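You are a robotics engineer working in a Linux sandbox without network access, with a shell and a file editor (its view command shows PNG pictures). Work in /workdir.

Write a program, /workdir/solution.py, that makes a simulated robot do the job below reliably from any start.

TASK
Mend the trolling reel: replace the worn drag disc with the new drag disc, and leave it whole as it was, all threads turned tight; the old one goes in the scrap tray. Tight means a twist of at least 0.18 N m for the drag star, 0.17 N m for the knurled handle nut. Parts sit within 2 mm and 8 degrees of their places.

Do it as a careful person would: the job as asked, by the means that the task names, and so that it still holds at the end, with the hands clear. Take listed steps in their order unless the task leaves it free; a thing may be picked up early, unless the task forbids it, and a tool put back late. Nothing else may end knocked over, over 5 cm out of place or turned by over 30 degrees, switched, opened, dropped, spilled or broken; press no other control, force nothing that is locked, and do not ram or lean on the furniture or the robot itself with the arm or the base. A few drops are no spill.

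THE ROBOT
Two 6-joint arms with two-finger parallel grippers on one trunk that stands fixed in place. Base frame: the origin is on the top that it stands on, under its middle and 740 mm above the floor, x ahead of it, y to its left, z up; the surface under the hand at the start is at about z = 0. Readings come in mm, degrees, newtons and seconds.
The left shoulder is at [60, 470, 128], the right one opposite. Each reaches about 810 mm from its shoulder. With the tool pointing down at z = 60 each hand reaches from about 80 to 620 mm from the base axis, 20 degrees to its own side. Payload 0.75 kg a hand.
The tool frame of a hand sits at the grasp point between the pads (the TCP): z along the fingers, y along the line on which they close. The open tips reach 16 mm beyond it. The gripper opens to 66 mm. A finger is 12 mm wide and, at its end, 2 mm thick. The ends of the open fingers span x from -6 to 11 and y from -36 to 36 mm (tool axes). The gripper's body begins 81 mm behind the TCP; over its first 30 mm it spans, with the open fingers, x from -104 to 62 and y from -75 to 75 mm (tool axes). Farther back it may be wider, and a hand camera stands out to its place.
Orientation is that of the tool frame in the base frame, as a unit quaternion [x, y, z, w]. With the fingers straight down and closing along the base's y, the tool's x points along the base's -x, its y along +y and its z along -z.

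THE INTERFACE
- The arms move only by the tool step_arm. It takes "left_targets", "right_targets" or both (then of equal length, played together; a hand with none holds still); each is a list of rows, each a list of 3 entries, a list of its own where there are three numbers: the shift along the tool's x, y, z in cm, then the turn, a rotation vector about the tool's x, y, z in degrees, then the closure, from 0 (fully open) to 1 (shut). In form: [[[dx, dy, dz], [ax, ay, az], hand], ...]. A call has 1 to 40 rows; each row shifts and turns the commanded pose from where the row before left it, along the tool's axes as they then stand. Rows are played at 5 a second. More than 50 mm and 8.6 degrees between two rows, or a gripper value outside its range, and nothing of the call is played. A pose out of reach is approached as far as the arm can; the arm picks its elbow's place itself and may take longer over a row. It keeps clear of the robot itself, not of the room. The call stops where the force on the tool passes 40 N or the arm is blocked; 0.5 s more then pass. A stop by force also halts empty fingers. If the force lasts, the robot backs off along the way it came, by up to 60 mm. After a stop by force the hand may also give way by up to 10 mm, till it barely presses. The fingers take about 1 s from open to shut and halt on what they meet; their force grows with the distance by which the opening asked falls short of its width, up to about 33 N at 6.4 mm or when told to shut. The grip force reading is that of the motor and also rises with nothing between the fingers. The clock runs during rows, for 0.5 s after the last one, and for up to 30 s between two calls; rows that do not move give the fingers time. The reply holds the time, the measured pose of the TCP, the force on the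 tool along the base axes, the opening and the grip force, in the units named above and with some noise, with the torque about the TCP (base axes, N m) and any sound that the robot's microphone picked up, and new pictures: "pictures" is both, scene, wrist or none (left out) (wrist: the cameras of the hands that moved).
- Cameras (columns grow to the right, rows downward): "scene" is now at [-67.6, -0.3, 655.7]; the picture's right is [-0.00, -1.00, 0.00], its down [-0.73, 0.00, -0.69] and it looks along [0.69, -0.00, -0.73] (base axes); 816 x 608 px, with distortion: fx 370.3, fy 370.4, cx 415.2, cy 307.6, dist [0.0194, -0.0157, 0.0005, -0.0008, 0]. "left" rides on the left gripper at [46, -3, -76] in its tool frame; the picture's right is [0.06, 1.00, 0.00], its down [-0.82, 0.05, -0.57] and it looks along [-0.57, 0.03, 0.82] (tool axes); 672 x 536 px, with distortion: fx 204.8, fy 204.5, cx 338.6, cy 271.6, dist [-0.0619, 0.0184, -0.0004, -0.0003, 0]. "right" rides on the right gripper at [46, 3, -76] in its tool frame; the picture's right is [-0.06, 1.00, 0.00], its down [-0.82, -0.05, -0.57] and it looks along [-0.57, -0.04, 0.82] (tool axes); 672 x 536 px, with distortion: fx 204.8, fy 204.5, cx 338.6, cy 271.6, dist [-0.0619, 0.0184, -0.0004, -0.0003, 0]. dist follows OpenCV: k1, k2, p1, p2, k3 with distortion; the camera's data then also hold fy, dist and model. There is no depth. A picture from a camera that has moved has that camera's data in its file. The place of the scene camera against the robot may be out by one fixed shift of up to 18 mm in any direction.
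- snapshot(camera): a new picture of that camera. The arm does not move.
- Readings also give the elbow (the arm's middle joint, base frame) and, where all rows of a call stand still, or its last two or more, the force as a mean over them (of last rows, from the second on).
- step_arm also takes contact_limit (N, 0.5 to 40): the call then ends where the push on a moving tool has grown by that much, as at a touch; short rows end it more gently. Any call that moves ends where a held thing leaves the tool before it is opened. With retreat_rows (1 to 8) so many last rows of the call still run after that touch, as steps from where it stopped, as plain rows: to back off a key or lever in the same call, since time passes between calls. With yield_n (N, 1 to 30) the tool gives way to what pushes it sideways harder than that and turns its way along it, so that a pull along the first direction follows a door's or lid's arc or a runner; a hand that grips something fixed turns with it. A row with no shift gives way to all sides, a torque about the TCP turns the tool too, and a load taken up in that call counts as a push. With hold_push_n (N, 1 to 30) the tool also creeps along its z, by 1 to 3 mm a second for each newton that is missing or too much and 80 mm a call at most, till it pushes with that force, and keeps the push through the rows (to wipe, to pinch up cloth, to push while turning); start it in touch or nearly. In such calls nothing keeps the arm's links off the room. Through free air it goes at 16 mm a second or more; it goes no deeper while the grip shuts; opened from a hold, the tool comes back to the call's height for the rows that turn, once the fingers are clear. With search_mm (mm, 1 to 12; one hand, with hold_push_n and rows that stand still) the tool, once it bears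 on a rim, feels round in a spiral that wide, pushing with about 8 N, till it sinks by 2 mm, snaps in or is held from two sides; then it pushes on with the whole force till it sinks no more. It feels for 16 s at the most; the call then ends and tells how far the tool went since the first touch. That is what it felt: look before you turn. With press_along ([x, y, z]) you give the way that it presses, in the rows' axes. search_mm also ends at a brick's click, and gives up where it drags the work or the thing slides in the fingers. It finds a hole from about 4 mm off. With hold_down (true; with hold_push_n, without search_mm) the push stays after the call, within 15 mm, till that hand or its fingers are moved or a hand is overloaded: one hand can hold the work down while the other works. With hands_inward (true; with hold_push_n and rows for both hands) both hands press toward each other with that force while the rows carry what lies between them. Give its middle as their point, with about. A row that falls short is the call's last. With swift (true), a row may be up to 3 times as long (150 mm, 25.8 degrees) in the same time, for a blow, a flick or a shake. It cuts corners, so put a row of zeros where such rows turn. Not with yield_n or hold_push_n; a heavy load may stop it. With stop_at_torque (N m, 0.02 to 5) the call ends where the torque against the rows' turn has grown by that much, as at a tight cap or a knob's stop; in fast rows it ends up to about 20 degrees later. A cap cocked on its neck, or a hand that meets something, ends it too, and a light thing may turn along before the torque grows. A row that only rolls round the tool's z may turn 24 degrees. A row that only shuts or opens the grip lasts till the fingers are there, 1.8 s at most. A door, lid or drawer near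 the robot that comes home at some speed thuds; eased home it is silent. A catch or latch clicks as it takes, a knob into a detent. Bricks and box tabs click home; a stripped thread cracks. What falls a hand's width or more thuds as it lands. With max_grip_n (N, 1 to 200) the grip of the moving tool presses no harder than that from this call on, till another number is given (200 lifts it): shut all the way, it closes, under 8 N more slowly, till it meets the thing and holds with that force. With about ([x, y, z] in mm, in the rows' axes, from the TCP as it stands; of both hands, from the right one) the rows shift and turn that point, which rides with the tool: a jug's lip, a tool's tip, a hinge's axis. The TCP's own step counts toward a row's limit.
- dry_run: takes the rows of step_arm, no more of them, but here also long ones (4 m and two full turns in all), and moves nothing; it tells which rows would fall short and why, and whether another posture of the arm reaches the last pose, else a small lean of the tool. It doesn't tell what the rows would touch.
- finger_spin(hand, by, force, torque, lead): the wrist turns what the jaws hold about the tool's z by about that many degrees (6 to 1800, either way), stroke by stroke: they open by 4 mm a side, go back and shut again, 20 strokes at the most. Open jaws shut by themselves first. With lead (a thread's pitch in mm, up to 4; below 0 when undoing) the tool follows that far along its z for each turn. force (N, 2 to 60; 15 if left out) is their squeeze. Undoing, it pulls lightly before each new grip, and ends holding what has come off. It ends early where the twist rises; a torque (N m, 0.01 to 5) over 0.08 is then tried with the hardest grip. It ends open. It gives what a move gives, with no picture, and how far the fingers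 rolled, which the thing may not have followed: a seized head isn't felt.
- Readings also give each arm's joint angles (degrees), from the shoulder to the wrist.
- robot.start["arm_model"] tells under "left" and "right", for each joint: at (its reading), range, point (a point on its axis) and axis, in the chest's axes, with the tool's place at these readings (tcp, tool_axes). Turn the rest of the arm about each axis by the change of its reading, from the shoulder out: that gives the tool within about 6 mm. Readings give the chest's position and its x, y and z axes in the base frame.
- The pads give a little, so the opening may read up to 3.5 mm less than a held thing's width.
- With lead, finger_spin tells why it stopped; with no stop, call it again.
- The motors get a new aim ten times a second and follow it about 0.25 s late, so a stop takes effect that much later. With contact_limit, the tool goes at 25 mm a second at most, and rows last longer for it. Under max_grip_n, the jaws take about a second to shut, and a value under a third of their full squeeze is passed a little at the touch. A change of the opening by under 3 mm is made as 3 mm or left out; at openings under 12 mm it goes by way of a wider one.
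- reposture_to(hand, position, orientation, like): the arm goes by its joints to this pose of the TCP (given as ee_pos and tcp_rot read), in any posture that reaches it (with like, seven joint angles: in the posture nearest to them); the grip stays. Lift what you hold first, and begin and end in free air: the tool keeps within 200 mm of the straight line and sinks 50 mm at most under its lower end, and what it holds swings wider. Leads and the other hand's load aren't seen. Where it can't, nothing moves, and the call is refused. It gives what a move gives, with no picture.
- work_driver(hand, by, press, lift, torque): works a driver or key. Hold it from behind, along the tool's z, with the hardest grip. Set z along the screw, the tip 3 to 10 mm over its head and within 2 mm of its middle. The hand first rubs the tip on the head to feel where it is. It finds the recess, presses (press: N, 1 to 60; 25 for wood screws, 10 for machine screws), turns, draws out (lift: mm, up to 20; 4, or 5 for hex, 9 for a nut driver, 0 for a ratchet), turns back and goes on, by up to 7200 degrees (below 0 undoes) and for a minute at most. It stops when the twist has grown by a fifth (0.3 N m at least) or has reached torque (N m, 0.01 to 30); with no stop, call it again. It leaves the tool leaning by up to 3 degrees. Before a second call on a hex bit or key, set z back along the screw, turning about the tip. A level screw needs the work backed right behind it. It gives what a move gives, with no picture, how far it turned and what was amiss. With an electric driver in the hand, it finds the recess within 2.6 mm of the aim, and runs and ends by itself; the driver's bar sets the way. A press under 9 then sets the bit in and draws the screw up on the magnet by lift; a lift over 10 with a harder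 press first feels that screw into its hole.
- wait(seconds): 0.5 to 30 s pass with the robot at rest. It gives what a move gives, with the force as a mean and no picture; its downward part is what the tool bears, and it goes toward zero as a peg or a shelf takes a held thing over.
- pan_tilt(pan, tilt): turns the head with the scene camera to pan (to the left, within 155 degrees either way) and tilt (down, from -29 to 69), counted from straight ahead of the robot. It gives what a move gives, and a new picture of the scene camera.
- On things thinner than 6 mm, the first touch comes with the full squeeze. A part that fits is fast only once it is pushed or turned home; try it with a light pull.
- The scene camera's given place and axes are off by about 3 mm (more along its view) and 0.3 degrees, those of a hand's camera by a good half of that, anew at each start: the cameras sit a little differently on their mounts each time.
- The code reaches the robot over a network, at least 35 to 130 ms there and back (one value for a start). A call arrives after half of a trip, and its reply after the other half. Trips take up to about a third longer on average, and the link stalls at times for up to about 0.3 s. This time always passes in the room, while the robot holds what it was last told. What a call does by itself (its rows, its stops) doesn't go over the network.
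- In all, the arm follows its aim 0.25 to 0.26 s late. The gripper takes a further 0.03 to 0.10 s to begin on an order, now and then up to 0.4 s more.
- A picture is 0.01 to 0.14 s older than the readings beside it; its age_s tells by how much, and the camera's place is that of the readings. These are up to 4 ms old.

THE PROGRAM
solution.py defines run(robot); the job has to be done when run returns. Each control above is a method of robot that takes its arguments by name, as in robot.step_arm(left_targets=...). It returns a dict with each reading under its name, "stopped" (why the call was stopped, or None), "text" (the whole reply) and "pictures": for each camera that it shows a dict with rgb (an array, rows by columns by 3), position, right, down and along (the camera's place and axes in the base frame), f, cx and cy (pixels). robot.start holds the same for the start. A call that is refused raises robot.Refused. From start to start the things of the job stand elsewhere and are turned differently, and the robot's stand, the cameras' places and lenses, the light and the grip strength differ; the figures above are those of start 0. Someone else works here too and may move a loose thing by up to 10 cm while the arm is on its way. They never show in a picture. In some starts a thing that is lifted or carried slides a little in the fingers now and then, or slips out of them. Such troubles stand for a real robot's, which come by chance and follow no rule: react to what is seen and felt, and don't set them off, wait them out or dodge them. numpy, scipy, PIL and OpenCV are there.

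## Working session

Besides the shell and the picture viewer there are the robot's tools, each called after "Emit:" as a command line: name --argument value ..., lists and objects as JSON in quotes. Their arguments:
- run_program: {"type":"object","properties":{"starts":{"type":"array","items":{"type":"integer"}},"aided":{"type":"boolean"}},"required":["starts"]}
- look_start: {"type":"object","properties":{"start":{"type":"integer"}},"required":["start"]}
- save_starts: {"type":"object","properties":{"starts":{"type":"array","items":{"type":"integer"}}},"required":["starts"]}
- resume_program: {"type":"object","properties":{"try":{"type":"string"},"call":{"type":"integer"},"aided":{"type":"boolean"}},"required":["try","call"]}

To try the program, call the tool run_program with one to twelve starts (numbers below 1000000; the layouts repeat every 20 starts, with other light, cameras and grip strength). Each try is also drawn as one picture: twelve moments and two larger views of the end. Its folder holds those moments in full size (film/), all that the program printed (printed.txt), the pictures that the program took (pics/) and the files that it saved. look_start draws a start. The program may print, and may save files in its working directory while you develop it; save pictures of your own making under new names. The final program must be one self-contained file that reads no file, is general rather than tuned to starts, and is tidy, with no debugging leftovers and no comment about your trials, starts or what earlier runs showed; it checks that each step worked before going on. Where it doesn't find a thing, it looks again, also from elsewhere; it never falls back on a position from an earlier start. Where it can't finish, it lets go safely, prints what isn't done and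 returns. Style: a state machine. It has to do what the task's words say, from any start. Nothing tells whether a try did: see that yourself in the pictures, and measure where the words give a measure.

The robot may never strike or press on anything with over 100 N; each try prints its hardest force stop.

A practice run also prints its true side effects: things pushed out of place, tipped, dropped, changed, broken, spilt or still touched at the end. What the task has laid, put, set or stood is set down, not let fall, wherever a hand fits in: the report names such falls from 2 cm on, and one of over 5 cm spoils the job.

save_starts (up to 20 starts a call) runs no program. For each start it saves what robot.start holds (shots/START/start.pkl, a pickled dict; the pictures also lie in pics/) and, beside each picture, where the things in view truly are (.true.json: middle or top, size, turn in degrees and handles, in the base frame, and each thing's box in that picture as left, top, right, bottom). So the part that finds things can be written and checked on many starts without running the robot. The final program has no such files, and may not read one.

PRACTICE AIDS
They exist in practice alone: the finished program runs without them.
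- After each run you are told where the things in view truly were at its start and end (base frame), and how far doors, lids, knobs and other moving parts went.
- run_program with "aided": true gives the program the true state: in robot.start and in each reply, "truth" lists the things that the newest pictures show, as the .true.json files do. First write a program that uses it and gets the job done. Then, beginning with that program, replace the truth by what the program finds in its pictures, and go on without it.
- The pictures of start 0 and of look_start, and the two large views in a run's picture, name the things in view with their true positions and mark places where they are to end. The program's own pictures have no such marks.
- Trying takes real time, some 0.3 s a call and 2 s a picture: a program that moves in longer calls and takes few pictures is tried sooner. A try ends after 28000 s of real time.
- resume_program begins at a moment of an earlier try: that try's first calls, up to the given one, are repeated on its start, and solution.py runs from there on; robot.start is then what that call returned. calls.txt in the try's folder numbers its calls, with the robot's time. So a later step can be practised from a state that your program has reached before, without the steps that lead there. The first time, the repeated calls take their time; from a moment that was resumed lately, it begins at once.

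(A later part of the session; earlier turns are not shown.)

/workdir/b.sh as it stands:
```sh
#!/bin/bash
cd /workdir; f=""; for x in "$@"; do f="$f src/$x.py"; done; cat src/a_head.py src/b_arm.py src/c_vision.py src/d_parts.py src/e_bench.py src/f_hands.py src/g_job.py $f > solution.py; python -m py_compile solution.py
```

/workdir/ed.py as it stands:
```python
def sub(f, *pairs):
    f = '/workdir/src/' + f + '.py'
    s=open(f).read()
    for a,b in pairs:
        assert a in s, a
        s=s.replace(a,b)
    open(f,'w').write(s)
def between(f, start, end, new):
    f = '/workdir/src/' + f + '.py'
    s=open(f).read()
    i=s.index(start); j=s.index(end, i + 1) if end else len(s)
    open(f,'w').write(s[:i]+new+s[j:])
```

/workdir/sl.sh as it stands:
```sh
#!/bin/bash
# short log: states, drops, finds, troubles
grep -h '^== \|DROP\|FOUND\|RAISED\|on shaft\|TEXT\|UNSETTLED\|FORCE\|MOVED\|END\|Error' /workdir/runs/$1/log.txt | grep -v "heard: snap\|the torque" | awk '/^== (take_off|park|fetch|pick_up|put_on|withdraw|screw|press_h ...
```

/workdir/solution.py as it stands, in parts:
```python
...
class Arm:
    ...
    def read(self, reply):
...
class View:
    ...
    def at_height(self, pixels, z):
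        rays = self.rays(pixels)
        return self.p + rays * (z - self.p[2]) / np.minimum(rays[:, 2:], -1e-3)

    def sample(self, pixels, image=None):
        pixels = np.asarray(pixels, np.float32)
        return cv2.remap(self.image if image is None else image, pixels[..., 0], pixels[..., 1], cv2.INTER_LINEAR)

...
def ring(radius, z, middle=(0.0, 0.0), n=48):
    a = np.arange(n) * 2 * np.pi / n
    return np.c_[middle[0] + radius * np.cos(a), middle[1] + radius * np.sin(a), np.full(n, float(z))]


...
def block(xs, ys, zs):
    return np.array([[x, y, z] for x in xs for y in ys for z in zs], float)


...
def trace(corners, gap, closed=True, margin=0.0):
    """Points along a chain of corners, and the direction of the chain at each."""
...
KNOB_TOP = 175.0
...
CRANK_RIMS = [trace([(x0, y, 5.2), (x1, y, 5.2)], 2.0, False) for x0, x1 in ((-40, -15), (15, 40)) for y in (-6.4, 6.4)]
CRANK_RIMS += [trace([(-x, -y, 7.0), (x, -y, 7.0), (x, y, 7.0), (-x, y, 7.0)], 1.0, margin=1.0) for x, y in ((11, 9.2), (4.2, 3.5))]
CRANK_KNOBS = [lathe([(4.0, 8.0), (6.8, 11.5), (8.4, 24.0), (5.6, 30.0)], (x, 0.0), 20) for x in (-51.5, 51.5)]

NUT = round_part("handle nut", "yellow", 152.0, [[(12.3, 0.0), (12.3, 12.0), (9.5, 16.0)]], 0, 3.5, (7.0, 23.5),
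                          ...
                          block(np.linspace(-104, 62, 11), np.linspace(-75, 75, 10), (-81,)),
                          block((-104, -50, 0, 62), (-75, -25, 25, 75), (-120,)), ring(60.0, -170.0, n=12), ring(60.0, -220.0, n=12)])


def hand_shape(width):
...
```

```bash
cd /workdir; ./sl.sh 056_start340 170 | tail -30; ./sl.sh 052_start336 170 | grep -n 'DROP\|star' | head -20
```

```text
    UNSETTLED [ 1.6 -0.7 -0.9] p [288.9 213.4 178.8] lean [ 0.4 -1. ] yaw 111.3 w 55.9 f [ 6.4 -4.8  0. ] tw 0.09
  .. screw:drag
  RAISED Trouble('the drag star does not take its thread') p [286.6 210.9 153.1] lean [-0.  0.] yaw -208.3 w 55.9 f [-6.1  7.7 -3.6] tw 0.09
  .. recover:drag put_on:drag screw:drag
  RAISED Trouble('the drag star does not take its thread') p [285.7 211.3 153. ] lean [-0.1 -0.1] yaw -207.9 w 55.9 f [-5.2  5.9 -4.2] tw 0.11
  .. recover:drag put_on:drag screw:drag
  RAISED Trouble('the drag star does not take its thread') p [285.7 211.6 153.4] lean [ 0.  -0.3] yaw -208.0 w 55.9 f [-4.7  5.2 -4.7] tw -0.07
  .. recover:drag park:drag
== search drag star [left] call 793 t 1238
    on shaft #10 None 0.70 | 0.72 true [422 408 0] yaw 63 tilt 180
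  FOUND 0.00 [412.9 420.3   0. ] tilt 0 yaw 33 true [422 408 0] yaw 63 tilt 180
  .. fetch:drag pick_up:drag park:drag
== search drag star [left] call 824 t 1282
    on shaft #17 None 0.63 | 0.81 true [299 519 40] yaw -42 tilt 72
  FOUND 0.00 [283.6 511.6   0. ] tilt 0 yaw 13 true [293 498 0] yaw -77 tilt 0
  .. fetch:drag pick_up:drag
    UNSETTLED [-2.  -0.5  0.1] p [279.6 507.   20.9] lean [-0.3 -0. ] yaw -106.8 w 65.9 f [ 2.3  1.5 -0.1] tw -0.02
  .. put_on:drag
    UNSETTLED [ 2.1 -0.9 -2.6] p [288.9 212.5 177.7] lean [ 0.7 -1.1] yaw 110.9 w 55.9 f [ 3.9 -3.1  0.5] tw 0.10
  .. screw:drag withdraw:drag fetch:crank pick_up:crank
    UNSETTLED [-0.1 -0.   2.4] p [369.7 368.3  23.2] lean [ 0.6 -0.7] yaw -48.9 w 33.8 f [-2.9  0.8  1.6] tw 0.17
    UNSETTLED [-2.7  1.4  0.4] p [367.1 369.8  17.2] lean [ 0.  -0.1] yaw -49.1 w 33.8 f [1.7 0.8 3.6] tw 0.14
  .. put_on:crank
  RAISED Trouble('the crank does not go down the shaft') p [288.  208.7 167.8] lean [ 0.3 -0.4] yaw -89.6 w 17.9 f [-1.8  1.8  5.5] tw -0.13
  .. recover:crank put_on:crank withdraw:crank fetch:handle pick_up:handle
    UNSETTLED [-0.1  0.3  2.5] p [379.  490.9  26. ] lean [-1.2  0.1] yaw 110.8 w 39.8 f [-1.1  0.1  1.5] tw -0.02
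  .. put_on:handle screw:handle withdraw:handle
== inspect handle nut [left] call 1037 t 1598
== finish worn disc [left] call 1039 t 1605
END call 1039 t 1604.7
3:  DROP handle nut at [ 73.5 159.8  80.3]
10:  DROP drag star at [ 25.7  78.6 138.8]
11:  RAISED Trouble('the drag star has slipped') p [274.6 230.  155.2] lean [0.4 0.4] yaw 100.1 w 0.0 f [ 5.5 -6.7  1.2] tw 0.08
13:== search drag star [left] call 219 t 333
17:  RAISED Trouble('no hand gets at the drag star') p [329.6 306.1  81.5] lean [ 0.4 -0.2] yaw -148.3 w 66.0 f [2.1 0.6 4.1] tw -0.05
19:== search drag star [left] call 226 t 363
25:  DROP gear cover at [  0.3  23.  172.3]
39:  DROP new disc at [  68.3 -133.7   55.9]
46:  DROP spacer sleeve at [  0.5   0.9 152.3]
54:  RAISED Trouble('no hand gets at the drag star') p [251.5 145.3 205.7] lean [-0.2 -0.1] yaw -0.1 w 32.8 f [ 0.7 -0.8 -5.5] tw 0.07
56:== search drag star [left] call 781 t 1324
60:  RAISED Trouble('no hand gets at the drag star') p [480.2 402.8 224.1] lean [-0.6 -0.3] yaw -9.3 w 65.8 f [13.3 -2.4  4.2] tw -0.05
62:== search drag star [left] call 824 t 1456
66:  RAISED Trouble('no hand gets at the drag star') p [480.5 403.9 222.4] lean [-0.2 -0.3] yaw -9.1 w 65.8 f [13.2 -2.2  3.4] tw -0.09
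68:== search drag star [left] call 866 t 1598
72:  RAISED Trouble('no hand gets at the drag star') p [480.6 406.1 223.1] lean [-0.4 -0.4] yaw -8.5 w 65.8 f [12.5 -1.4  3.4] tw -0.10
74:== search drag star [left] call 912 t 1774
78:  RAISED Trouble('no hand gets at the drag star') p [479.4 404.  223.1] lean [-0.5 -0.4] yaw -9.3 w 65.8 f [11.2 -3.1  3.7] tw -0.10
80:== search drag star [left] call 954 t 1924
84:  RAISED Trouble('no hand gets at the drag star') p [479.7 402.5 222.5] lean [-0.3 -0.2] yaw -9.1 w 65.8 f [12.1 -2.   4.4] tw -0.12
```

```bash
cd /workdir && ./b.sh && cat src/c_vision.py && awk 'length > 130 {print FILENAME": "FNR": "length}' solution.py; python3 -m pyflakes solution.py 2>&1 | head; python3 -m pycodestyle --max-line-length=135 solution.py 2>&1 | head
```

```text
# ---------------------------------------------------------------- pictures


class View:
    """A picture, balanced on the grey of the bench, with its camera."""

    def __init__(self, picture):
        self.rgb = picture["rgb"]
        self.p = np.array(picture["position"], float)
        self.rot = square_up(np.array([picture["right"], picture["down"], picture["along"]], float).T)
        self.matrix = np.array([[picture["f"], 0, picture["cx"]],
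                                [0, picture.get("fy", picture["f"]), picture["cy"]], [0, 0, 1.0]])
        self.dist = np.array(picture.get("dist", np.zeros(5)), float)
        image = self.rgb.astype(np.float32)
        rows = slice(0, 220, 4) if self.matrix[0, 0] < 260 else slice(image.shape[0] // 3, None, 4)
        pixels = image[rows, ::4].reshape(-1, 3)
        plain = (np.ptp(pixels, axis=1) < 0.3 * pixels.max(1)) & (pixels.sum(1) > 200)
        self.image = image / np.median(pixels[plain] if plain.sum() > 50 else pixels + 1, axis=0)
        self.free = np.zeros(image.shape[:2], np.float32)
        self.free[3:-3, 3:-3] = 1

    def project(self, points, pose=None):
        p, rot = pose or (self.p, self.rot)
        local = (np.asarray(points, float) - p) @ rot
        depth = np.maximum(local[..., 2], 1e-3)
        x, y = local[..., 0] / depth, local[..., 1] / depth
        r2 = np.minimum(x * x + y * y, 8.0)
        k1, k2, p1, p2, k3 = self.dist
        radial = 1 + r2 * (k1 + r2 * (k2 + r2 * k3))
        u = x * radial + 2 * p1 * x * y + p2 * (r2 + 2 * x * x)
        v = y * radial + p1 * (r2 + 2 * y * y) + 2 * p2 * x * y
        return np.stack([u, v], -1) * self.matrix[[0, 1], [0, 1]] + self.matrix[:2, 2]

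    def rays(self, pixels):
        flat = cv2.undistortPointsIter(np.asarray(pixels, float).reshape(-1, 1, 2), self.matrix, self.dist,
                                       None, None, (cv2.TERM_CRITERIA_COUNT, 25, 0)).reshape(-1, 2)
        return np.c_[flat, np.ones(len(flat))] @ self.rot.T

    def at_height(self, pixels, z):
        rays = self.rays(pixels)
        return self.p + rays * (z - self.p[2]) / np.minimum(rays[:, 2:], -1e-3)

    def sample(self, pixels, image=None):
        pixels = np.asarray(pixels, np.float32)
        return cv2.remap(self.image if image is None else image, pixels[..., 0], pixels[..., 1], cv2.INTER_LINEAR)

    def shows(self, pixels):
        """Which pixels lie in the picture and are not hidden by the gripper."""
        return self.sample(pixels[None], self.free)[0] > 0.99 if len(pixels) else np.zeros(0, bool)

    def hide(self, points):
        hull = cv2.convexHull(np.clip(self.project(points), -2000, 2000).astype(np.int32))
        cv2.fillConvexPoly(self.free, hull, 0)
        cv2.polylines(self.free, [hull], True, 0, 6)

    def is_bare(self, points):
        """Whether the bench is plain at the points, as far as they are in sight."""
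        pixels = self.project(points)
        shown = self.shows(pixels)
        soft = cv2.GaussianBlur(self.image, (0, 0), 1.0)
        level = np.log(soft.mean(-1) + 0.05)
        slope = np.hypot(cv2.Sobel(level, -1, 1, 0), cv2.Sobel(level, -1, 0, 1)) / 8
        odd = (slope > 0.045) | (np.ptp(soft, axis=-1) > 0.2 * soft.mean(-1)) | (soft.max(-1) < 0.33)
        return (self.sample(pixels[None], odd.astype(np.float32))[0][shown] > 0.5).sum() < 4


def colours(c):
    r, g, b = c[..., 0], c[..., 1], c[..., 2]
    total, span = r + g + b + 1e-3, c.max(-1) - c.min(-1)
    return {"red": (r > 0.52 * total) & (g - b < 0.22 * (r - b)) & (r - g > 0.1),
            "wood": (r - b > 0.18 * total) & (g - b > 0.25 * (r - b)) & (g - b < 0.58 * (r - b)) & (total > 0.45),
            "gold": (r - b > 0.25 * total) & (g - b > 0.5 * (r - b)) & (g < r) & (total > 0.45),
            "grey": (span < 0.07 * total) & (total > 1.2),
            "dark": (total < 1.0) & (span < 0.09)}


def ring(radius, z, middle=(0.0, 0.0), n=48):
    a = np.arange(n) * 2 * np.pi / n
    return np.c_[middle[0] + radius * np.cos(a), middle[1] + radius * np.sin(a), np.full(n, float(z))]


def lathe(profile, middle=(0.0, 0.0), n=48):
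    return np.vstack([ring(radius, z, middle, n) for radius, z in profile])


def block(xs, ys, zs):
    return np.array([[x, y, z] for x in xs for y in ys for z in zs], float)


def silhouette(view, points, pose=None, gap=2.5):
    """The outline of a convex body, as points on the body and the outline's direction at each."""
    p, rot = pose or (view.p, view.rot)
    local = (points - p) @ rot
    if local[:, 2].min() < 8:
        return np.zeros((0, 6))
    flat = (local[:, :2] / local[:, 2:] * view.matrix[0, 0]).astype(np.float32)
    first = cv2.convexHull(flat, returnPoints=False).ravel()
    second = np.roll(first, -1)
    spans = np.linalg.norm(flat[first] - flat[second], axis=1)
    counts = np.clip(np.round(spans / gap), 1, 80).astype(int)
    which = np.repeat(np.arange(len(first)), counts)
    f = np.concatenate([(np.arange(k) + 0.5) / k for k in counts])
    keep = (spans[which] < 12) | (np.minimum(f, 1 - f) * spans[which] > 2.5)
    a, b = points[first[which[keep]]], points[second[which[keep]]]
    return np.hstack([a + (b - a) * f[keep, None], (b - a) / np.linalg.norm(b - a, axis=1)[:, None]])


def outline(view, points, pose=None, gap=2.5):
    return traced_edges(view, silhouette(view, points, pose, gap), pose)


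EDGE_MIX = {"wood": np.array([1.0, 0.0, -1.0]), "red": np.array([0.26, -0.63, 0.37])}


def colour_edges(view, pixels, normals, kind, reach):
    """Along each normal, where a colour ends: offsets in pixels, and which of them were found."""
    steps = np.arange(-reach - 3, reach + 3.01, 0.5)
    profile = view.sample(pixels[:, None] + normals[:, None] * steps[None, :, None])
    seen = colours(profile)
    inside = seen[kind].astype(int)
    outside = (seen["grey"] if kind == "wood" else ~seen[kind] & ~seen["dark"]).astype(int)
    m = len(steps) - 12
    votes = sum(inside[:, i:i + m] + outside[:, i + 9:i + 9 + m] for i in range(4))
    level = profile @ EDGE_MIX[kind]
    if kind == "red":
        level = level / (profile.sum(-1) + 0.3)
    score = np.where(votes >= 7, level[:, 4:4 + m] - level[:, 8:8 + m], -1)
    best, each = score.argmax(1), np.arange(len(pixels))
    window = level[each[:, None], best[:, None] + np.arange(13)]
    high, low = window[:, 1:3].mean(1), window[:, 10:12].mean(1)
    filled = ((window[:, 3:10] - low[:, None]) / np.maximum(high - low, 1e-3)[:, None]).sum(1)
    return steps[best + 6] + (filled - 3.5) / 2, (score[each, best] > 0) & (high - low > 0.02)


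def sharpest_edges(view, pixels, normals, reach, rising=False):
    """Along each normal, where the picture changes most: offsets in pixels, and how much it changes there."""
    steps = np.arange(-reach - 1.25, reach + 1.3, 0.5)
    across = pixels[:, None] + normals[:, None] * steps[None, :, None]
    along = normals[:, None, ::-1] * [1, -1]
    profile = sum(view.sample(across + k * along) for k in (-1, 0, 1)) / 3
    profile = np.sqrt(np.minimum(profile, 1.6) + 0.05)
    change = profile[:, 3:] - profile[:, :-3]
    change = np.maximum(change.mean(-1), 0) if rising else np.sqrt((change ** 2).mean(-1))
    middles = steps[1:-2] + 0.25
    peaks = (change[:, 1:-1] >= change[:, :-2]) & (change[:, 1:-1] >= change[:, 2:])
    best = (peaks * np.sqrt(change[:, 1:-1]) * np.exp(-0.5 * (middles[1:-1] / reach) ** 2)).argmax(1)
    each = np.arange(len(pixels))
    before, at, after = (change[each, best + k] for k in range(3))
    between = np.clip((after - before) / np.maximum(4 * (2 * at - before - after), 1e-6), -0.25, 0.25)
    return middles[best + 1] + between, at * peaks[each, best]


def trace(corners, gap, closed=True, margin=0.0):
    """Points along a chain of corners, and the direction of the chain at each."""
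    corners = np.asarray(corners, float)
    points, directions = [], []
    for a, b in zip(corners, np.roll(corners, -1, 0) if closed else corners[1:]):
        span = length(b - a)
        n = max(1, round((span - 2 * margin) / gap))
        points += [a + (b - a) * (margin + (span - 2 * margin) * (i + 0.5) / n) / span for i in range(n)]
        directions += [(b - a) / span] * n
    return np.hstack([points, directions])


def traced_edges(view, chain, pose=None):
    pixels = view.project(chain[:, :3], pose)
    along = view.project(chain[:, :3] + 0.05 * chain[:, 3:], pose) - pixels
    return chain[:, :3], pixels, np.c_[along[:, 1], -along[:, 0]] / (np.linalg.norm(along, axis=1)[:, None] + 1e-12)


def robust_fit(residual, spread, scale, x=None, rounds=5):
    """Gauss-Newton with a Cauchy loss and a pull to zero; gives the values, their information and the residuals."""
    x = np.zeros(len(spread)) if x is None else x.copy()
    errors = residual(x)
    slope = np.array([(residual(x + step) - errors) / 0.01 for step in np.eye(len(x)) * 0.01]).T
    for _ in range(rounds):
        weighted = slope.T / (1 + (errors / scale) ** 2)
        information = weighted @ slope
        prior = (0.5 / np.asarray(spread, float)) ** 2
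        x -= np.linalg.solve(information + np.diag(prior), weighted @ errors + prior * x)
        errors = residual(x)
    return x, information, errors


# ---------------------------------------------------------------- the fingers, as their camera sees them

FINGER = np.array([[15.9, 4.8, -12.3], [8.1, 0.0, TIP], [-1.95, 0.0, TIP], [-5.5, 0.0, -4.1]])


def finger_corners(width, side):
    return (FINGER + [0, width / 2, 0]) * [1, side, 1]


def hide_fingers(view, mount, width):
    """Marks the part of a hand camera's picture that the gripper takes up."""
    rows, columns = view.free.shape
    mask = np.zeros((rows, columns), np.uint8)
    for side in (-1, 1):
        c, a, b, d = view.project(finger_corners(width, side), mount)
        shoulder = a + (c - a) * (254 - a[1]) / (c[1] - a[1])
        heel = b + (d - b) * 12 - [side * 25, 0]
        border = columns * (side > 0)
        cv2.fillPoly(mask, [np.round([shoulder, a, b, heel, (border, heel[1]), (border, 250)]).astype(np.int32)], 1)
    mask[480:] = 1
    view.free[cv2.dilate(mask, np.ones((7, 7), np.uint8)) > 0] = 0


def camera_shift(view, mount, width):
    """How far the camera sits from its nominal mount, by the outline of the open fingers; or None."""
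    chain = np.vstack([trace(finger_corners(width, side)[::-side], 0.8, False, 1.5) for side in (-1, 1)])
    shift = np.zeros(3)
    for reach in (12, 6, 3, 2):
        points, pixels, normals = traced_edges(view, chain, (mount[0] + shift, mount[1]))
        offsets, change = sharpest_edges(view, pixels, normals, reach, rising=True)
        edges = pixels + normals * offsets[:, None]
        good = (change > 0.03) & (view.sample((edges - 2.5 * normals)[None])[0].max(1) < 0.65)
        if good.mean() < 0.6:
            return None

        def residual(x):
            return ((view.project(points, (mount[0] + x, mount[1])) - edges) * normals).sum(1)[good]

        shift, _, errors = robust_fit(residual, [3, 3, 3], reach / 4, shift)
    return shift if np.median(abs(errors)) < 0.3 else None


# ---------------------------------------------------------------- the reel's fixed body

CAGE = np.array([19.6, 0.0])
BOARD = block((-48.3, 121.0), (-70.3, 70.3), (0.0, 9.7))
SIDE_PLATE = lathe([(50.0, 88.0), (52.1, 84.3)], CAGE, 72)
PLATE_FOOT = ring(52.1, 75.3, CAGE, 72)
SHAFT_TOP = 160.0
KNOB_TOP = 175.0


def wall_angle(points, camera):
    """How steeply the camera looks at the side plate's wall at these points; at a glancing angle it looks grey."""
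    outward, sight = points[:, :2] - CAGE, camera - points
    sine = (outward * sight[:, :2]).sum(1) / np.linalg.norm(outward, axis=1) / np.linalg.norm(sight, axis=1)
    return np.degrees(np.arcsin(sine))


class Reel:
    """The reel's place: its shaft stands on `foot`, its board runs along `yaw`."""

    def __init__(self, foot, yaw):
        self.foot, self.yaw = np.array([foot[0], foot[1], 0.0]), yaw
        self.rot = about_z(yaw)

    @classmethod
    def find(cls, view):
        """The reel as a picture from afar shows it, by its red side plate and its wooden board; or None."""
        seen = {k: v.astype(np.float32) for k, v in colours(view.image).items()}
        grid = np.stack([*np.meshgrid(np.arange(60, 560, 2.0), np.arange(-500, 500, 2.0)), np.full((500, 250), 86.0)], -1)
        radii = 2 * np.hypot(*np.mgrid[-36:37, -36:37])
        stamp = (radii < 52).astype(np.float32) - ((radii > 58) & (radii < 70))
        red = cv2.filter2D(view.sample(view.project(grid), seen["red"]), -1, stamp / (stamp > 0).sum())
        _, share, _, (column, row) = cv2.minMaxLoc(red)
        if share < 0.3:
            return None
        top = block(np.arange(-58, 132, 4.0), np.arange(-80, 81, 4.0), (10.0,))
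        inside = (abs(top[:, 0] - 36.4) < 84.7) & (abs(top[:, 1]) < 70.3)
        wood = seen["wood"] - seen["grey"]

        def score(reel):
            on_board = view.sample(view.project(reel.place(top))[None], wood)[0] @ np.where(inside, 1.0, -1.0)
            return on_board + 40 * view.sample(view.project(reel.place(ring(6.0, 165.0)))[None], seen["gold"]).mean()

        def placed(x):
            return cls(grid[row, column, :2] + x[:2] - about_z(x[2])[:2, :2] @ CAGE, wrap(x[2]))

        best = max((np.array([0.0, 0.0, yaw]) for yaw in range(0, 360, 5)), key=lambda x: score(placed(x)))
        for step in (2.0, 2.0, 2.0, 1.0, 1.0):
            best = max((best + x for x in block(*[(0, -step, step)] * 3)), key=lambda x: score(placed(x)))
        return placed(best)

    def place(self, points):
        return np.asarray(points, float) @ self.rot.T + self.foot

    def axis(self, z):
        return self.foot + z * UP

    def bodies(self, camera):
        red_wall = PLATE_FOOT[wall_angle(PLATE_FOOT, (camera - self.foot) @ self.rot) > 18]
        return {"red": self.place(np.vstack([SIDE_PLATE, red_wall])), "wood": self.place(BOARD)}

    def rough_pose(self, view, reach=45):
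        """The camera's pose, turned so that board and side plate fall on their colours."""
        seen = {k: v * view.free for k, v in colours(cv2.blur(view.image, (3, 3))).items()}
        masks = np.zeros((2,) + view.image.shape[:2], np.float32)
        for mask, body in zip(masks, self.bodies(view.p).values()):
            pixels = outline(view, body)[1]
            if len(pixels) > 2:
                cv2.fillPoly(mask, [np.clip(pixels, -2000, 2000).astype(np.int32)], 1)
        masks[1][masks[0] > 0] = 0
        gains = (seen["red"] - 0.5 * seen["grey"] - seen["wood"], seen["wood"] - seen["grey"])
        score = sum(cv2.matchTemplate(np.pad(g, reach), m, cv2.TM_CCORR) for g, m in zip(gains, masks))
        middle = view.project(self.place(SIDE_PLATE.mean(0)))
        found, expected = view.rays([middle + cv2.minMaxLoc(score)[3] - reach, middle])
        swing = np.cross(found, expected) / length(found) / length(expected)
        return view.p, turn(np.degrees(swing)) @ view.rot

    def fit(self, view, pivot, rough=False):
        """The camera's true pose, its covariance (shift of `pivot`, turn) and how it depends on colour spill; or None."""
        pose = self.rough_pose(view) if rough else (view.p, view.rot)
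        for reach in (8, 6, 4, 2, 2) if rough else (4, 2, 2):
            found = []
            for kind, body in self.bodies(pose[0]).items():
                points, pixels, normals = outline(view, body, pose)
                if len(points) == 0:
                    return None
                offsets, good = colour_edges(view, pixels, normals, kind, reach)
                good &= view.shows(pixels + normals * offsets[:, None])
                local = (points - self.foot) @ self.rot
                if kind == "wood":
                    good &= local[:, 0] < 75
                else:
                    good &= abs(wall_angle(local, (pose[0] - self.foot) @ self.rot) - 18) > 6
                if good.sum() < 25:
                    return None
                edges = pixels + normals * offsets[:, None]
                found.append(np.c_[points, edges, normals, np.full(len(good), len(found))][good])
            found = np.vstack(found)

            def shifted(x, p=pose[0], rot=pose[1]):
                return pivot + x[:3] + turn(x[3:6]) @ (p - pivot), turn(x[3:6]) @ rot

            def residual(x):
                spill = x[6 + found[:, 7].astype(int)]
                return ((view.project(found[:, :3], shifted(x)) - found[:, 3:5]) * found[:, 5:7]).sum(1) + spill

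            x, information, errors = robust_fit(residual, [10, 10, 10, 5, 5, 5, 1e-4, 1e-4], reach / 5)
            pose = shifted(x)
        if np.median(abs(errors)) > 0.4:
            return None
        covariance = np.linalg.inv(information[:6, :6] + 1e-4 * np.eye(6))
        return *pose, covariance + np.diag([0.1, 0.1, 0.15, 0.04, 0.04, 0.04]) ** 2, -covariance @ information[:6, 6:]


solution.py: 1015: 132
solution.py: 1064: 134
python3.13: No module named pyflakes
python3.13: No module named pycodestyle
```

```bash
cd /workdir && sed -n '1015p;1064p' solution.py; cat > e24.py <<'E'
from ed import *
sub('d_parts', ("""CRANK_RIMS += [trace([(-x, -y, 7.0), (x, -y, 7.0), (x, y, 7.0), (-x, y, 7.0)], 1.0, margin=1.0) for x, y in ((11, 9.2), (4.2, 3.5))]
""", """CRANK_RIMS += [trace([(-x, -y, 7.0), (x, -y, 7.0), (x, y, 7.0), (-x, y, 7.0)], 1.0, margin=1.0)
               for x, y in ((11, 9.2), (4.2, 3.5))]
"""))
sub('e_bench', ("""block((-104, -50, 0, 62), (-75, -25, 25, 75), (-120,)), ring(60.0, -170.0, n=12), ring(60.0, -220.0, n=12)])
""", """block((-104, -50, 0, 62), (-75, -25, 25, 75), (-120,)),
                          ring(60.0, -170.0, n=12), ring(60.0, -220.0, n=12)])
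"""))
s = open('src/a_head.py').read()
if not s.startswith('"""'):
    open('src/a_head.py', 'w').write('''"""Replaces the drag disc of a trolling reel.

The parts on the shaft are taken off from the top and set down on the bench, the worn disc goes in the scrap tray,
and the new disc and the other parts go back on in reverse order. Lengths are in mm, angles in degrees.
"""

''' + s)
E
python3 e24.py; ./b.sh; head -20 solution.py; python3 - <<'E'
import ast, re
src = open('/workdir/solution.py').read()
tree = ast.parse(src)
names = [n.name for n in ast.walk(tree) if isinstance(n, (ast.FunctionDef, ast.ClassDef))]
names += [t.id for n in tree.body if isinstance(n, ast.Assign) for tt in n.targets for t in ast.walk(tt) if isinstance(t, ast.Name)]
print('used once:', [n for n in set(names) if len(re.findall(r'\b%s\b' % n, src)) == 1])
attrs = set(re.findall(r'self\.(\w+) = ', src))
print('attrs once:', [a for a in attrs if len(re.findall(r'\.%s\b' % a, src)) == 1])
print('blank runs:', [src[:m.start()].count('\n') for m in re.finditer(r'\n\n\n\n', src)])
print([ (i+1, l) for i, l in enumerate(src.split('\n')) if l.startswith('# ---')])
print('trailing', [i+1 for i,l in enumerate(src.split('\n')) if l != l.rstrip()])
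print(re.findall(r'open\(|pickle|truth|print\(', src))
E
grep -n -B3 '^# ---' solution.py | cut -c1-80
```

```text
CRANK_RIMS += [trace([(-x, -y, 7.0), (x, -y, 7.0), (x, y, 7.0), (-x, y, 7.0)], 1.0, margin=1.0) for x, y in ((11, 9.2), (4.2, 3.5))]
                          block((-104, -50, 0, 62), (-75, -25, 25, 75), (-120,)), ring(60.0, -170.0, n=12), ring(60.0, -220.0, n=12)])
"""Replaces the drag disc of a trolling reel.

The parts on the shaft are taken off from the top and set down on the bench, the worn disc goes in the scrap tray,
and the new disc and the other parts go back on in reverse order. Lengths are in mm, angles in degrees.
"""

import cv2
import numpy as np
from scipy.spatial.transform import Rotation

DOWN = np.diag([-1.0, 1.0, -1.0])
UP = np.array([0.0, 0.0, 1.0])
FLAT = np.array([1.0, 1.0, 0.0])
TIP = 16.0
PAD = 3.0
FULL_OPENING = 66.0


class Trouble(Exception):
    """A step did not work."""
used once: ['at_height', 'KNOB_TOP']
attrs once: []
blank runs: []
[(76, '# ---------------------------------------------------------------- the arm'), (492, '# ---------------------------------------------------------------- pictures'), (676, '# ---------------------------------------------------------------- the fingers, as their camera sees them'), (718, "# ---------------------------------------------------------------- the reel's fixed body"), (832, '# ---------------------------------------------------------------- the loose parts'), (1063, '# ---------------------------------------------------------------- room to move'), (1201, '# ---------------------------------------------------------------- moving, looking and gripping'), (1520, '# ---------------------------------------------------------------- the job')]
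trailing []
['print(', 'print(']
73-    return float(np.linalg.norm(vector))
74-
75-
76:# ---------------------------------------------------------------- the arm
--
489-        return view
490-
491-
492:# ---------------------------------------------------------------- pictures
--
673-    return x, information, errors
674-
675-
676:# ---------------------------------------------------------------- the finge
--
715-    return shift if np.median(abs(errors)) < 0.3 else None
716-
717-
718:# ---------------------------------------------------------------- the reel'
--
829-        return *pose, covariance + np.diag([0.1, 0.1, 0.15, 0.04, 0.04, 0.04
830-
831-
832:# ---------------------------------------------------------------- the loose
--
1060-WHOLE = [NEW] + ABOVE_THE_DISC
1061-
1062-
1063:# ---------------------------------------------------------------- room to 
--
1198-        return resting and self.clearance(middle[None]) > -3
1199-
1200-
1201:# ---------------------------------------------------------------- moving, 
--
1517-    return DOWN @ about_z(heading(DOWN @ hold)) if tilt(DOWN @ hold) < 7 el
1518-
1519-
1520:# ---------------------------------------------------------------- the job
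```

```bash
cd /workdir && cat > e25.py <<'E'
from ed import *
between('c_vision', '    def at_height(self', '    def sample(self', '')
sub('c_vision', ("KNOB_TOP = 175.0\n", ""))
E
python3 e25.py; ./b.sh z_debug && grep -c "at_height\|KNOB_TOP" solution.py
```

```text
0
```

Emit:
run_program --starts '[342,343,344,345,346,347,348,349,350,351,352,353]' --aided false

```text
start 342: the program ran to its end; ended at 1097 s after 739 calls; force stops 0; side effects: none; picture: runs/057_start342/film.png
truly, at the start (base frame, mm): new drag disc middle [161.0, -95.0, 19.0], turned -74.0 degrees; drag spring stack middle [200.0, 100.0, 118.0], turned -90.0 degrees; crank handle middle [200.0, 100.0, 160.0], turned -90.0 degrees; gear cover middle [200.0, 100.0, 99.0], turned -90.0 degrees; drag star middle [200.0, 100.0, 138.0], turned -90.0 degrees; knurled handle nut middle [200.0, 100.0, 160.0], turned -90.0 degrees; scrap tray top [328.0, -52.0, 4.0], turned -64.0 degrees; leaflet middle [568.0, 118.0, 133.0], turned -106.0 degrees; scrap tray middle [328.0, -52.0, 11.0], turned -64.0 degrees; reel grease tub middle [620.0, -420.0, 23.0], turned -90.0 degrees; white stand middle [161.0, -95.0, 8.0], turned -74.0 degrees
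truly, at the end (base frame, mm): drag spring stack middle [200.0, 100.0, 118.0], turned -89.0 degrees; crank handle middle [200.0, 100.0, 160.0], turned -91.0 degrees; gear cover middle [200.0, 100.0, 99.0], turned -91.0 degrees; drag star middle [200.0, 100.0, 138.0], turned -35.0 degrees; knurled handle nut middle [200.0, 100.0, 160.0], turned -29.0 degrees; worn drag disc middle [331.0, -51.0, 7.0], turned -89.0 degrees; scrap tray top [328.0, -52.0, 4.0], turned -64.0 degrees; reel grease tub middle [620.0, -420.0, 23.0], turned -90.0 degrees; fishing line spool middle [640.0, 600.0, 43.0], turned -90.0 degrees
The new drag disc is fitted, the threads are tight and the worn disc lies in the scrap tray.

start 343: the program ran to its end; ended at 1072 s after 763 calls; force stops 0; side effects: none; picture: runs/057_start343/film.png
truly, at the start (base frame, mm): new drag disc middle [231.0, 86.0, 19.0], turned -90.0 degrees; drag spring stack middle [300.0, 200.0, 118.0], turned -90.0 degrees; crank handle middle [300.0, 200.0, 160.0], turned -90.0 degrees; gear cover middle [300.0, 200.0, 99.0], turned -90.0 degrees; drag star middle [300.0, 200.0, 138.0], turned -90.0 degrees; knurled handle nut middle [300.0, 200.0, 160.0], turned -90.0 degrees; scrap tray top [318.0, -80.0, 4.0], turned -115.0 degrees; leaflet middle [561.0, 134.0, 133.0], turned -99.0 degrees
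truly, at the end (base frame, mm): drag spring stack middle [300.0, 200.0, 118.0], turned -91.0 degrees; crank handle middle [300.0, 200.0, 160.0], turned -91.0 degrees; gear cover middle [300.0, 200.0, 99.0], turned -91.0 degrees; drag star middle [300.0, 200.0, 138.0], turned -13.0 degrees; knurled handle nut middle [300.0, 200.0, 160.0], turned -30.0 degrees; worn drag disc middle [322.0, -78.0, 7.0], turned -76.0 degrees; scrap tray top [318.0, -80.0, 4.0], turned -115.0 degrees
The new drag disc is fitted, the threads are tight and the worn disc lies in the scrap tray.

start 344: the program ran to its end; ended at 1081 s after 772 calls; force stops 0; side effects: none; picture: runs/057_start344/film.png
truly, at the start (base frame, mm): new drag disc middle [356.0, -13.0, 19.0], turned -66.0 degrees; drag spring stack middle [300.0, 150.0, 118.0], turned -90.0 degrees; crank handle middle [300.0, 150.0, 160.0], turned -90.0 degrees; gear cover middle [300.0, 150.0, 99.0], turned -90.0 degrees; drag star middle [300.0, 150.0, 138.0], turned -90.0 degrees; knurled handle nut middle [300.0, 150.0, 160.0], turned -90.0 degrees; scrap tray top [367.0, -166.0, 4.0], turned -61.0 degrees; leaflet middle [535.0, 182.0, 133.0], turned -90.0 degrees; white stand middle [356.0, -13.0, 8.0], turned -66.0 degrees; scrap tray middle [367.0, -166.0, 11.0], turned -61.0 degrees
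truly, at the end (base frame, mm): drag spring stack middle [300.0, 150.0, 118.0], turned -136.0 degrees; crank handle middle [300.0, 150.0, 160.0], turned -91.0 degrees; gear cover middle [300.0, 150.0, 99.0], turned -90.0 degrees; drag star middle [300.0, 150.0, 138.0], turned -15.0 degrees; knurled handle nut middle [300.0, 150.0, 160.0], turned -92.0 degrees; worn drag disc middle [369.0, -166.0, 7.0], turned -110.0 degrees; scrap tray top [367.0, -166.0, 4.0], turned -61.0 degrees; leaflet middle [535.0, 182.0, 133.0], turned -90.0 degrees; scrap tray middle [367.0, -166.0, 11.0], turned -61.0 degrees
The new drag disc is fitted, the threads are tight and the worn disc lies in the scrap tray.

start 345: the program ran to its end; ended at 1043 s after 759 calls; force stops 0; side effects: none; picture: runs/057_start345/film.png
truly, at the start (base frame, mm): new drag disc middle [327.0, -55.0, 19.0], turned -87.0 degrees; drag spring stack middle [250.0, 100.0, 118.0], turned -90.0 degrees; crank handle middle [250.0, 100.0, 160.0], turned -90.0 degrees; gear cover middle [250.0, 100.0, 99.0], turned -90.0 degrees; drag star middle [250.0, 100.0, 138.0], turned -90.0 degrees; knurled handle nut middle [250.0, 100.0, 160.0], turned -90.0 degrees; scrap tray top [248.0, -180.0, 4.0], turned -109.0 degrees; leaflet middle [514.0, 129.0, 133.0], turned -81.0 degrees; white stand middle [327.0, -55.0, 8.0], turned -87.0 degrees; scrap tray middle [248.0, -180.0, 11.0], turned -109.0 degrees
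truly, at the end (base frame, mm): drag spring stack middle [250.0, 100.0, 118.0], turned -72.0 degrees; crank handle middle [250.0, 100.0, 160.0], turned -90.0 degrees; gear cover middle [250.0, 100.0, 99.0], turned -80.0 degrees; drag star middle [250.0, 100.0, 138.0], turned 29.0 degrees; knurled handle nut middle [250.0, 100.0, 160.0], turned -31.0 degrees; worn drag disc middle [248.0, -180.0, 7.0], turned -72.0 degrees; scrap tray top [248.0, -180.0, 4.0], turned -109.0 degrees; scrap tray middle [248.0, -180.0, 11.0], turned -109.0 degrees; leaflet middle [514.0, 129.0, 133.0], turned -81.0 degrees; reel grease tub middle [670.0, -420.0, 23.0], turned -90.0 degrees
The new drag disc is fitted, the threads are tight and the worn disc lies in the scrap tray.

start 346: the program ran to its end; ended at 986 s after 698 calls; force stops 0; side effects: none; picture: runs/057_start346/film.png
truly, at the start (base frame, mm): new drag disc middle [270.0, -13.0, 19.0], turned -78.0 degrees; drag spring stack middle [300.0, 150.0, 118.0], turned -90.0 degrees; crank handle middle [300.0, 150.0, 160.0], turned -90.0 degrees; gear cover middle [300.0, 150.0, 99.0], turned -90.0 degrees; drag star middle [300.0, 150.0, 138.0], turned -90.0 degrees; knurled handle nut middle [300.0, 150.0, 160.0], turned -90.0 degrees; scrap tray top [236.0, -127.0, 4.0], turned -106.0 degrees; white stand middle [270.0, -13.0, 8.0], turned -78.0 degrees; leaflet middle [609.0, 182.0, 133.0], turned -84.0 degrees
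truly, at the end (base frame, mm): drag spring stack middle [300.0, 150.0, 118.0], turned -90.0 degrees; crank handle middle [300.0, 150.0, 160.0], turned -91.0 degrees; gear cover middle [300.0, 150.0, 99.0], turned -89.0 degrees; drag star middle [300.0, 150.0, 138.0], turned -15.0 degrees; knurled handle nut middle [300.0, 150.0, 160.0], turned -52.0 degrees; worn drag disc middle [238.0, -127.0, 7.0], turned -70.0 degrees; scrap tray top [236.0, -127.0, 4.0], turned -106.0 degrees; scrap tray middle [236.0, -127.0, 11.0], turned -106.0 degrees; leaflet middle [609.0, 182.0, 133.0], turned -84.0 degrees
The new drag disc is fitted, the threads are tight and the worn disc lies in the scrap tray.

start 347: the program ran to its end; ended at 1033 s after 709 calls; force stops 0; side effects: none; picture: runs/057_start347/film.png
truly, at the start (base frame, mm): new drag disc middle [366.0, 26.0, 19.0], turned -116.0 degrees; drag spring stack middle [300.0, 200.0, 118.0], turned -90.0 degrees; crank handle middle [300.0, 200.0, 160.0], turned -90.0 degrees; gear cover middle [300.0, 200.0, 99.0], turned -90.0 degrees; drag star middle [300.0, 200.0, 138.0], turned -90.0 degrees; knurled handle nut middle [300.0, 200.0, 160.0], turned -90.0 degrees; scrap tray top [417.0, -96.0, 4.0], turned -61.0 degrees; leaflet middle [637.0, 228.0, 133.0], turned -75.0 degrees
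truly, at the end (base frame, mm): drag spring stack middle [300.0, 200.0, 118.0], turned -91.0 degrees; crank handle middle [300.0, 200.0, 160.0], turned -90.0 degrees; gear cover middle [300.0, 200.0, 99.0], turned -91.0 degrees; drag star middle [300.0, 200.0, 138.0], turned -11.0 degrees; knurled handle nut middle [300.0, 200.0, 160.0], turned -35.0 degrees; worn drag disc middle [419.0, -94.0, 7.0], turned -110.0 degrees; scrap tray top [417.0, -96.0, 4.0], turned -61.0 degrees; leaflet middle [637.0, 228.0, 133.0], turned -75.0 degrees
The new drag disc is fitted, the threads are tight and the worn disc lies in the scrap tray.

start 348: the program ran to its end; ended at 190 s after 123 calls; force stops 0; side effects: none; picture: runs/057_start348/film.png
truly, at the start (base frame, mm): new drag disc middle [228.0, -31.0, 19.0], turned -102.0 degrees; drag spring stack middle [300.0, 150.0, 118.0], turned -90.0 degrees; crank handle middle [300.0, 150.0, 160.0], turned -90.0 degrees; gear cover middle [300.0, 150.0, 99.0], turned -90.0 degrees; drag star middle [300.0, 150.0, 138.0], turned -90.0 degrees; knurled handle nut middle [300.0, 150.0, 160.0], turned -90.0 degrees; scrap tray top [390.0, -96.0, 4.0], turned -71.0 degrees; leaflet middle [579.0, 279.0, 133.0], turned -84.0 degrees
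truly, at the end (base frame, mm): new drag disc middle [228.0, -31.0, 19.0], turned -102.0 degrees; drag spring stack middle [300.0, 150.0, 118.0], turned -90.0 degrees; crank handle middle [294.0, 273.0, 9.0], turned -155.0 degrees; gear cover middle [300.0, 150.0, 99.0], turned -90.0 degrees; drag star middle [300.0, 150.0, 138.0], turned -90.0 degrees; knurled handle nut middle [358.0, 431.0, 8.0], turned -18.0 degrees; scrap tray top [390.0, -96.0, 4.0], turned -71.0 degrees; leaflet middle [579.0, 279.0, 133.0], turned -84.0 degrees; white stand middle [228.0, -31.0, 8.0], turned -102.0 degrees; scrap tray middle [390.0, -96.0, 11.0], turned -71.0 degrees
cklingError: Can't pickle <class '<run_path>.Part'>: import of module '<run_path>' failed

start 349: the program ran to its end; ended at 1097 s after 743 calls; force stops 0; side effects: none; picture: runs/057_start349/film.png
truly, at the start (base frame, mm): new drag disc middle [264.0, -45.0, 19.0], turned -76.0 degrees; drag spring stack middle [300.0, 150.0, 118.0], turned -90.0 degrees; crank handle middle [300.0, 150.0, 160.0], turned -90.0 degrees; gear cover middle [300.0, 150.0, 99.0], turned -90.0 degrees; drag star middle [300.0, 150.0, 138.0], turned -90.0 degrees; knurled handle nut middle [300.0, 150.0, 160.0], turned -90.0 degrees; scrap tray top [294.0, -149.0, 4.0], turned -90.0 degrees
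truly, at the end (base frame, mm): drag spring stack middle [300.0, 150.0, 118.0], turned -91.0 degrees; crank handle middle [300.0, 150.0, 160.0], turned -90.0 degrees; gear cover middle [300.0, 150.0, 99.0], turned -91.0 degrees; drag star middle [300.0, 150.0, 138.0], turned -26.0 degrees; knurled handle nut middle [300.0, 150.0, 160.0], turned -38.0 degrees; worn drag disc middle [296.0, -154.0, 7.0], turned -92.0 degrees; scrap tray top [295.0, -155.0, 4.0], turned -90.0 degrees; scrap tray middle [295.0, -155.0, 11.0], turned -90.0 degrees
The new drag disc is fitted, the threads are tight and the worn disc lies in the scrap tray.

start 350: the program ran to its end; ended at 988 s after 713 calls; force stops 0; side effects: none; picture: runs/057_start350/film.png
truly, at the start (base frame, mm): new drag disc middle [325.0, -32.0, 19.0], turned -87.0 degrees; drag spring stack middle [300.0, 150.0, 118.0], turned -90.0 degrees; crank handle middle [300.0, 150.0, 160.0], turned -90.0 degrees; gear cover middle [300.0, 150.0, 99.0], turned -90.0 degrees; drag star middle [300.0, 150.0, 138.0], turned -90.0 degrees; knurled handle nut middle [300.0, 150.0, 160.0], turned -90.0 degrees; scrap tray top [305.0, -153.0, 4.0], turned -109.0 degrees; white stand middle [325.0, -32.0, 8.0], turned -87.0 degrees; leaflet middle [657.0, 202.0, 133.0], turned -74.0 degrees
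truly, at the end (base frame, mm): drag spring stack middle [300.0, 150.0, 118.0], turned -90.0 degrees; crank handle middle [300.0, 150.0, 160.0], turned -90.0 degrees; gear cover middle [300.0, 150.0, 99.0], turned -121.0 degrees; drag star middle [300.0, 150.0, 138.0], turned -18.0 degrees; knurled handle nut middle [300.0, 150.0, 160.0], turned -40.0 degrees; worn drag disc middle [305.0, -153.0, 7.0], turned -70.0 degrees; scrap tray top [305.0, -153.0, 4.0], turned -109.0 degrees; scrap tray middle [305.0, -153.0, 11.0], turned -109.0 degrees
The new drag disc is fitted, the threads are tight and the worn disc lies in the scrap tray.

start 351: the program ran to its end; ended at 1033 s after 750 calls; force stops 0; side effects: none; picture: runs/057_start351/film.png
truly, at the start (base frame, mm): new drag disc middle [187.0, -70.0, 19.0], turned -57.0 degrees; drag spring stack middle [250.0, 100.0, 118.0], turned -90.0 degrees; crank handle middle [250.0, 100.0, 160.0], turned -90.0 degrees; gear cover middle [250.0, 100.0, 99.0], turned -90.0 degrees; drag star middle [250.0, 100.0, 138.0], turned -90.0 degrees; knurled handle nut middle [250.0, 100.0, 160.0], turned -90.0 degrees; scrap tray top [334.0, -64.0, 4.0], turned -72.0 degrees; leaflet middle [562.0, 67.0, 133.0], turned -102.0 degrees; scrap tray middle [334.0, -64.0, 11.0], turned -72.0 degrees; white stand middle [187.0, -70.0, 8.0], turned -57.0 degrees
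truly, at the end (base frame, mm): drag spring stack middle [250.0, 100.0, 118.0], turned -90.0 degrees; crank handle middle [250.0, 100.0, 160.0], turned -91.0 degrees; gear cover middle [250.0, 100.0, 99.0], turned -90.0 degrees; drag star middle [250.0, 100.0, 138.0], turned -24.0 degrees; knurled handle nut middle [250.0, 100.0, 160.0], turned -31.0 degrees; worn drag disc middle [338.0, -64.0, 7.0], turned -30.0 degrees; scrap tray top [334.0, -64.0, 4.0], turned -72.0 degrees; reel grease tub middle [670.0, -420.0, 23.0], turned -90.0 degrees
The new drag disc is fitted, the threads are tight and the worn disc lies in the scrap tray.

start 352: the program ran to its end; ended at 1011 s after 707 calls; force stops 0; side effects: none; picture: runs/057_start352/film.png
truly, at the start (base frame, mm): new drag disc middle [229.0, -9.0, 19.0], turned -113.0 degrees; drag spring stack middle [300.0, 150.0, 118.0], turned -90.0 degrees; crank handle middle [300.0, 150.0, 160.0], turned -90.0 degrees; gear cover middle [300.0, 150.0, 99.0], turned -90.0 degrees; drag star middle [300.0, 150.0, 138.0], turned -90.0 degrees; knurled handle nut middle [300.0, 150.0, 160.0], turned -90.0 degrees; scrap tray top [383.0, -155.0, 4.0], turned -74.0 degrees; leaflet middle [640.0, 124.0, 133.0], turned -100.0 degrees; white stand middle [229.0, -9.0, 8.0], turned -113.0 degrees
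truly, at the end (base frame, mm): drag spring stack middle [300.0, 150.0, 118.0], turned -90.0 degrees; crank handle middle [300.0, 150.0, 160.0], turned -91.0 degrees; gear cover middle [300.0, 150.0, 99.0], turned -91.0 degrees; drag star middle [300.0, 150.0, 138.0], turned -21.0 degrees; knurled handle nut middle [300.0, 150.0, 160.0], turned -34.0 degrees; worn drag disc middle [385.0, -154.0, 7.0], turned -70.0 degrees; scrap tray top [383.0, -155.0, 4.0], turned -74.0 degrees; scrap tray middle [383.0, -155.0, 11.0], turned -74.0 degrees
The new drag disc is fitted, the threads are tight and the worn disc lies in the scrap tray.

start 353: the program ran to its end; ended at 865 s after 644 calls; force stops 0; side effects: none; picture: runs/057_start353/film.png
truly, at the start (base frame, mm): new drag disc middle [312.0, -38.0, 19.0], turned -116.0 degrees; drag spring stack middle [300.0, 150.0, 118.0], turned -90.0 degrees; crank handle middle [300.0, 150.0, 160.0], turned -90.0 degrees; gear cover middle [300.0, 150.0, 99.0], turned -90.0 degrees; drag star middle [300.0, 150.0, 138.0], turned -90.0 degrees; knurled handle nut middle [300.0, 150.0, 160.0], turned -90.0 degrees; scrap tray top [354.0, -161.0, 4.0], turned -114.0 degrees; leaflet middle [622.0, 260.0, 133.0], turned -108.0 degrees; scrap tray middle [354.0, -161.0, 11.0], turned -114.0 degrees
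truly, at the end (base frame, mm): drag spring stack middle [300.0, 150.0, 118.0], turned -90.0 degrees; crank handle middle [317.0, 334.0, 9.0], turned -85.0 degrees; gear cover middle [300.0, 150.0, 99.0], turned -90.0 degrees; drag star middle [300.0, 150.0, 138.0], turned -18.0 degrees; knurled handle nut middle [377.0, 426.0, 8.0], turned -19.0 degrees; worn drag disc middle [355.0, -162.0, 7.0], turned -70.0 degrees; scrap tray top [354.0, -161.0, 4.0], turned -114.0 degrees; leaflet middle [622.0, 260.0, 133.0], turned -108.0 degrees; white stand middle [312.0, -38.0, 8.0], turned -116.0 degrees; scrap tray middle [354.0, -161.0, 11.0], turned -114.0 degrees
cklingError: Can't pickle <class '<run_path>.Part'>: import of module '<run_path>' failed
```

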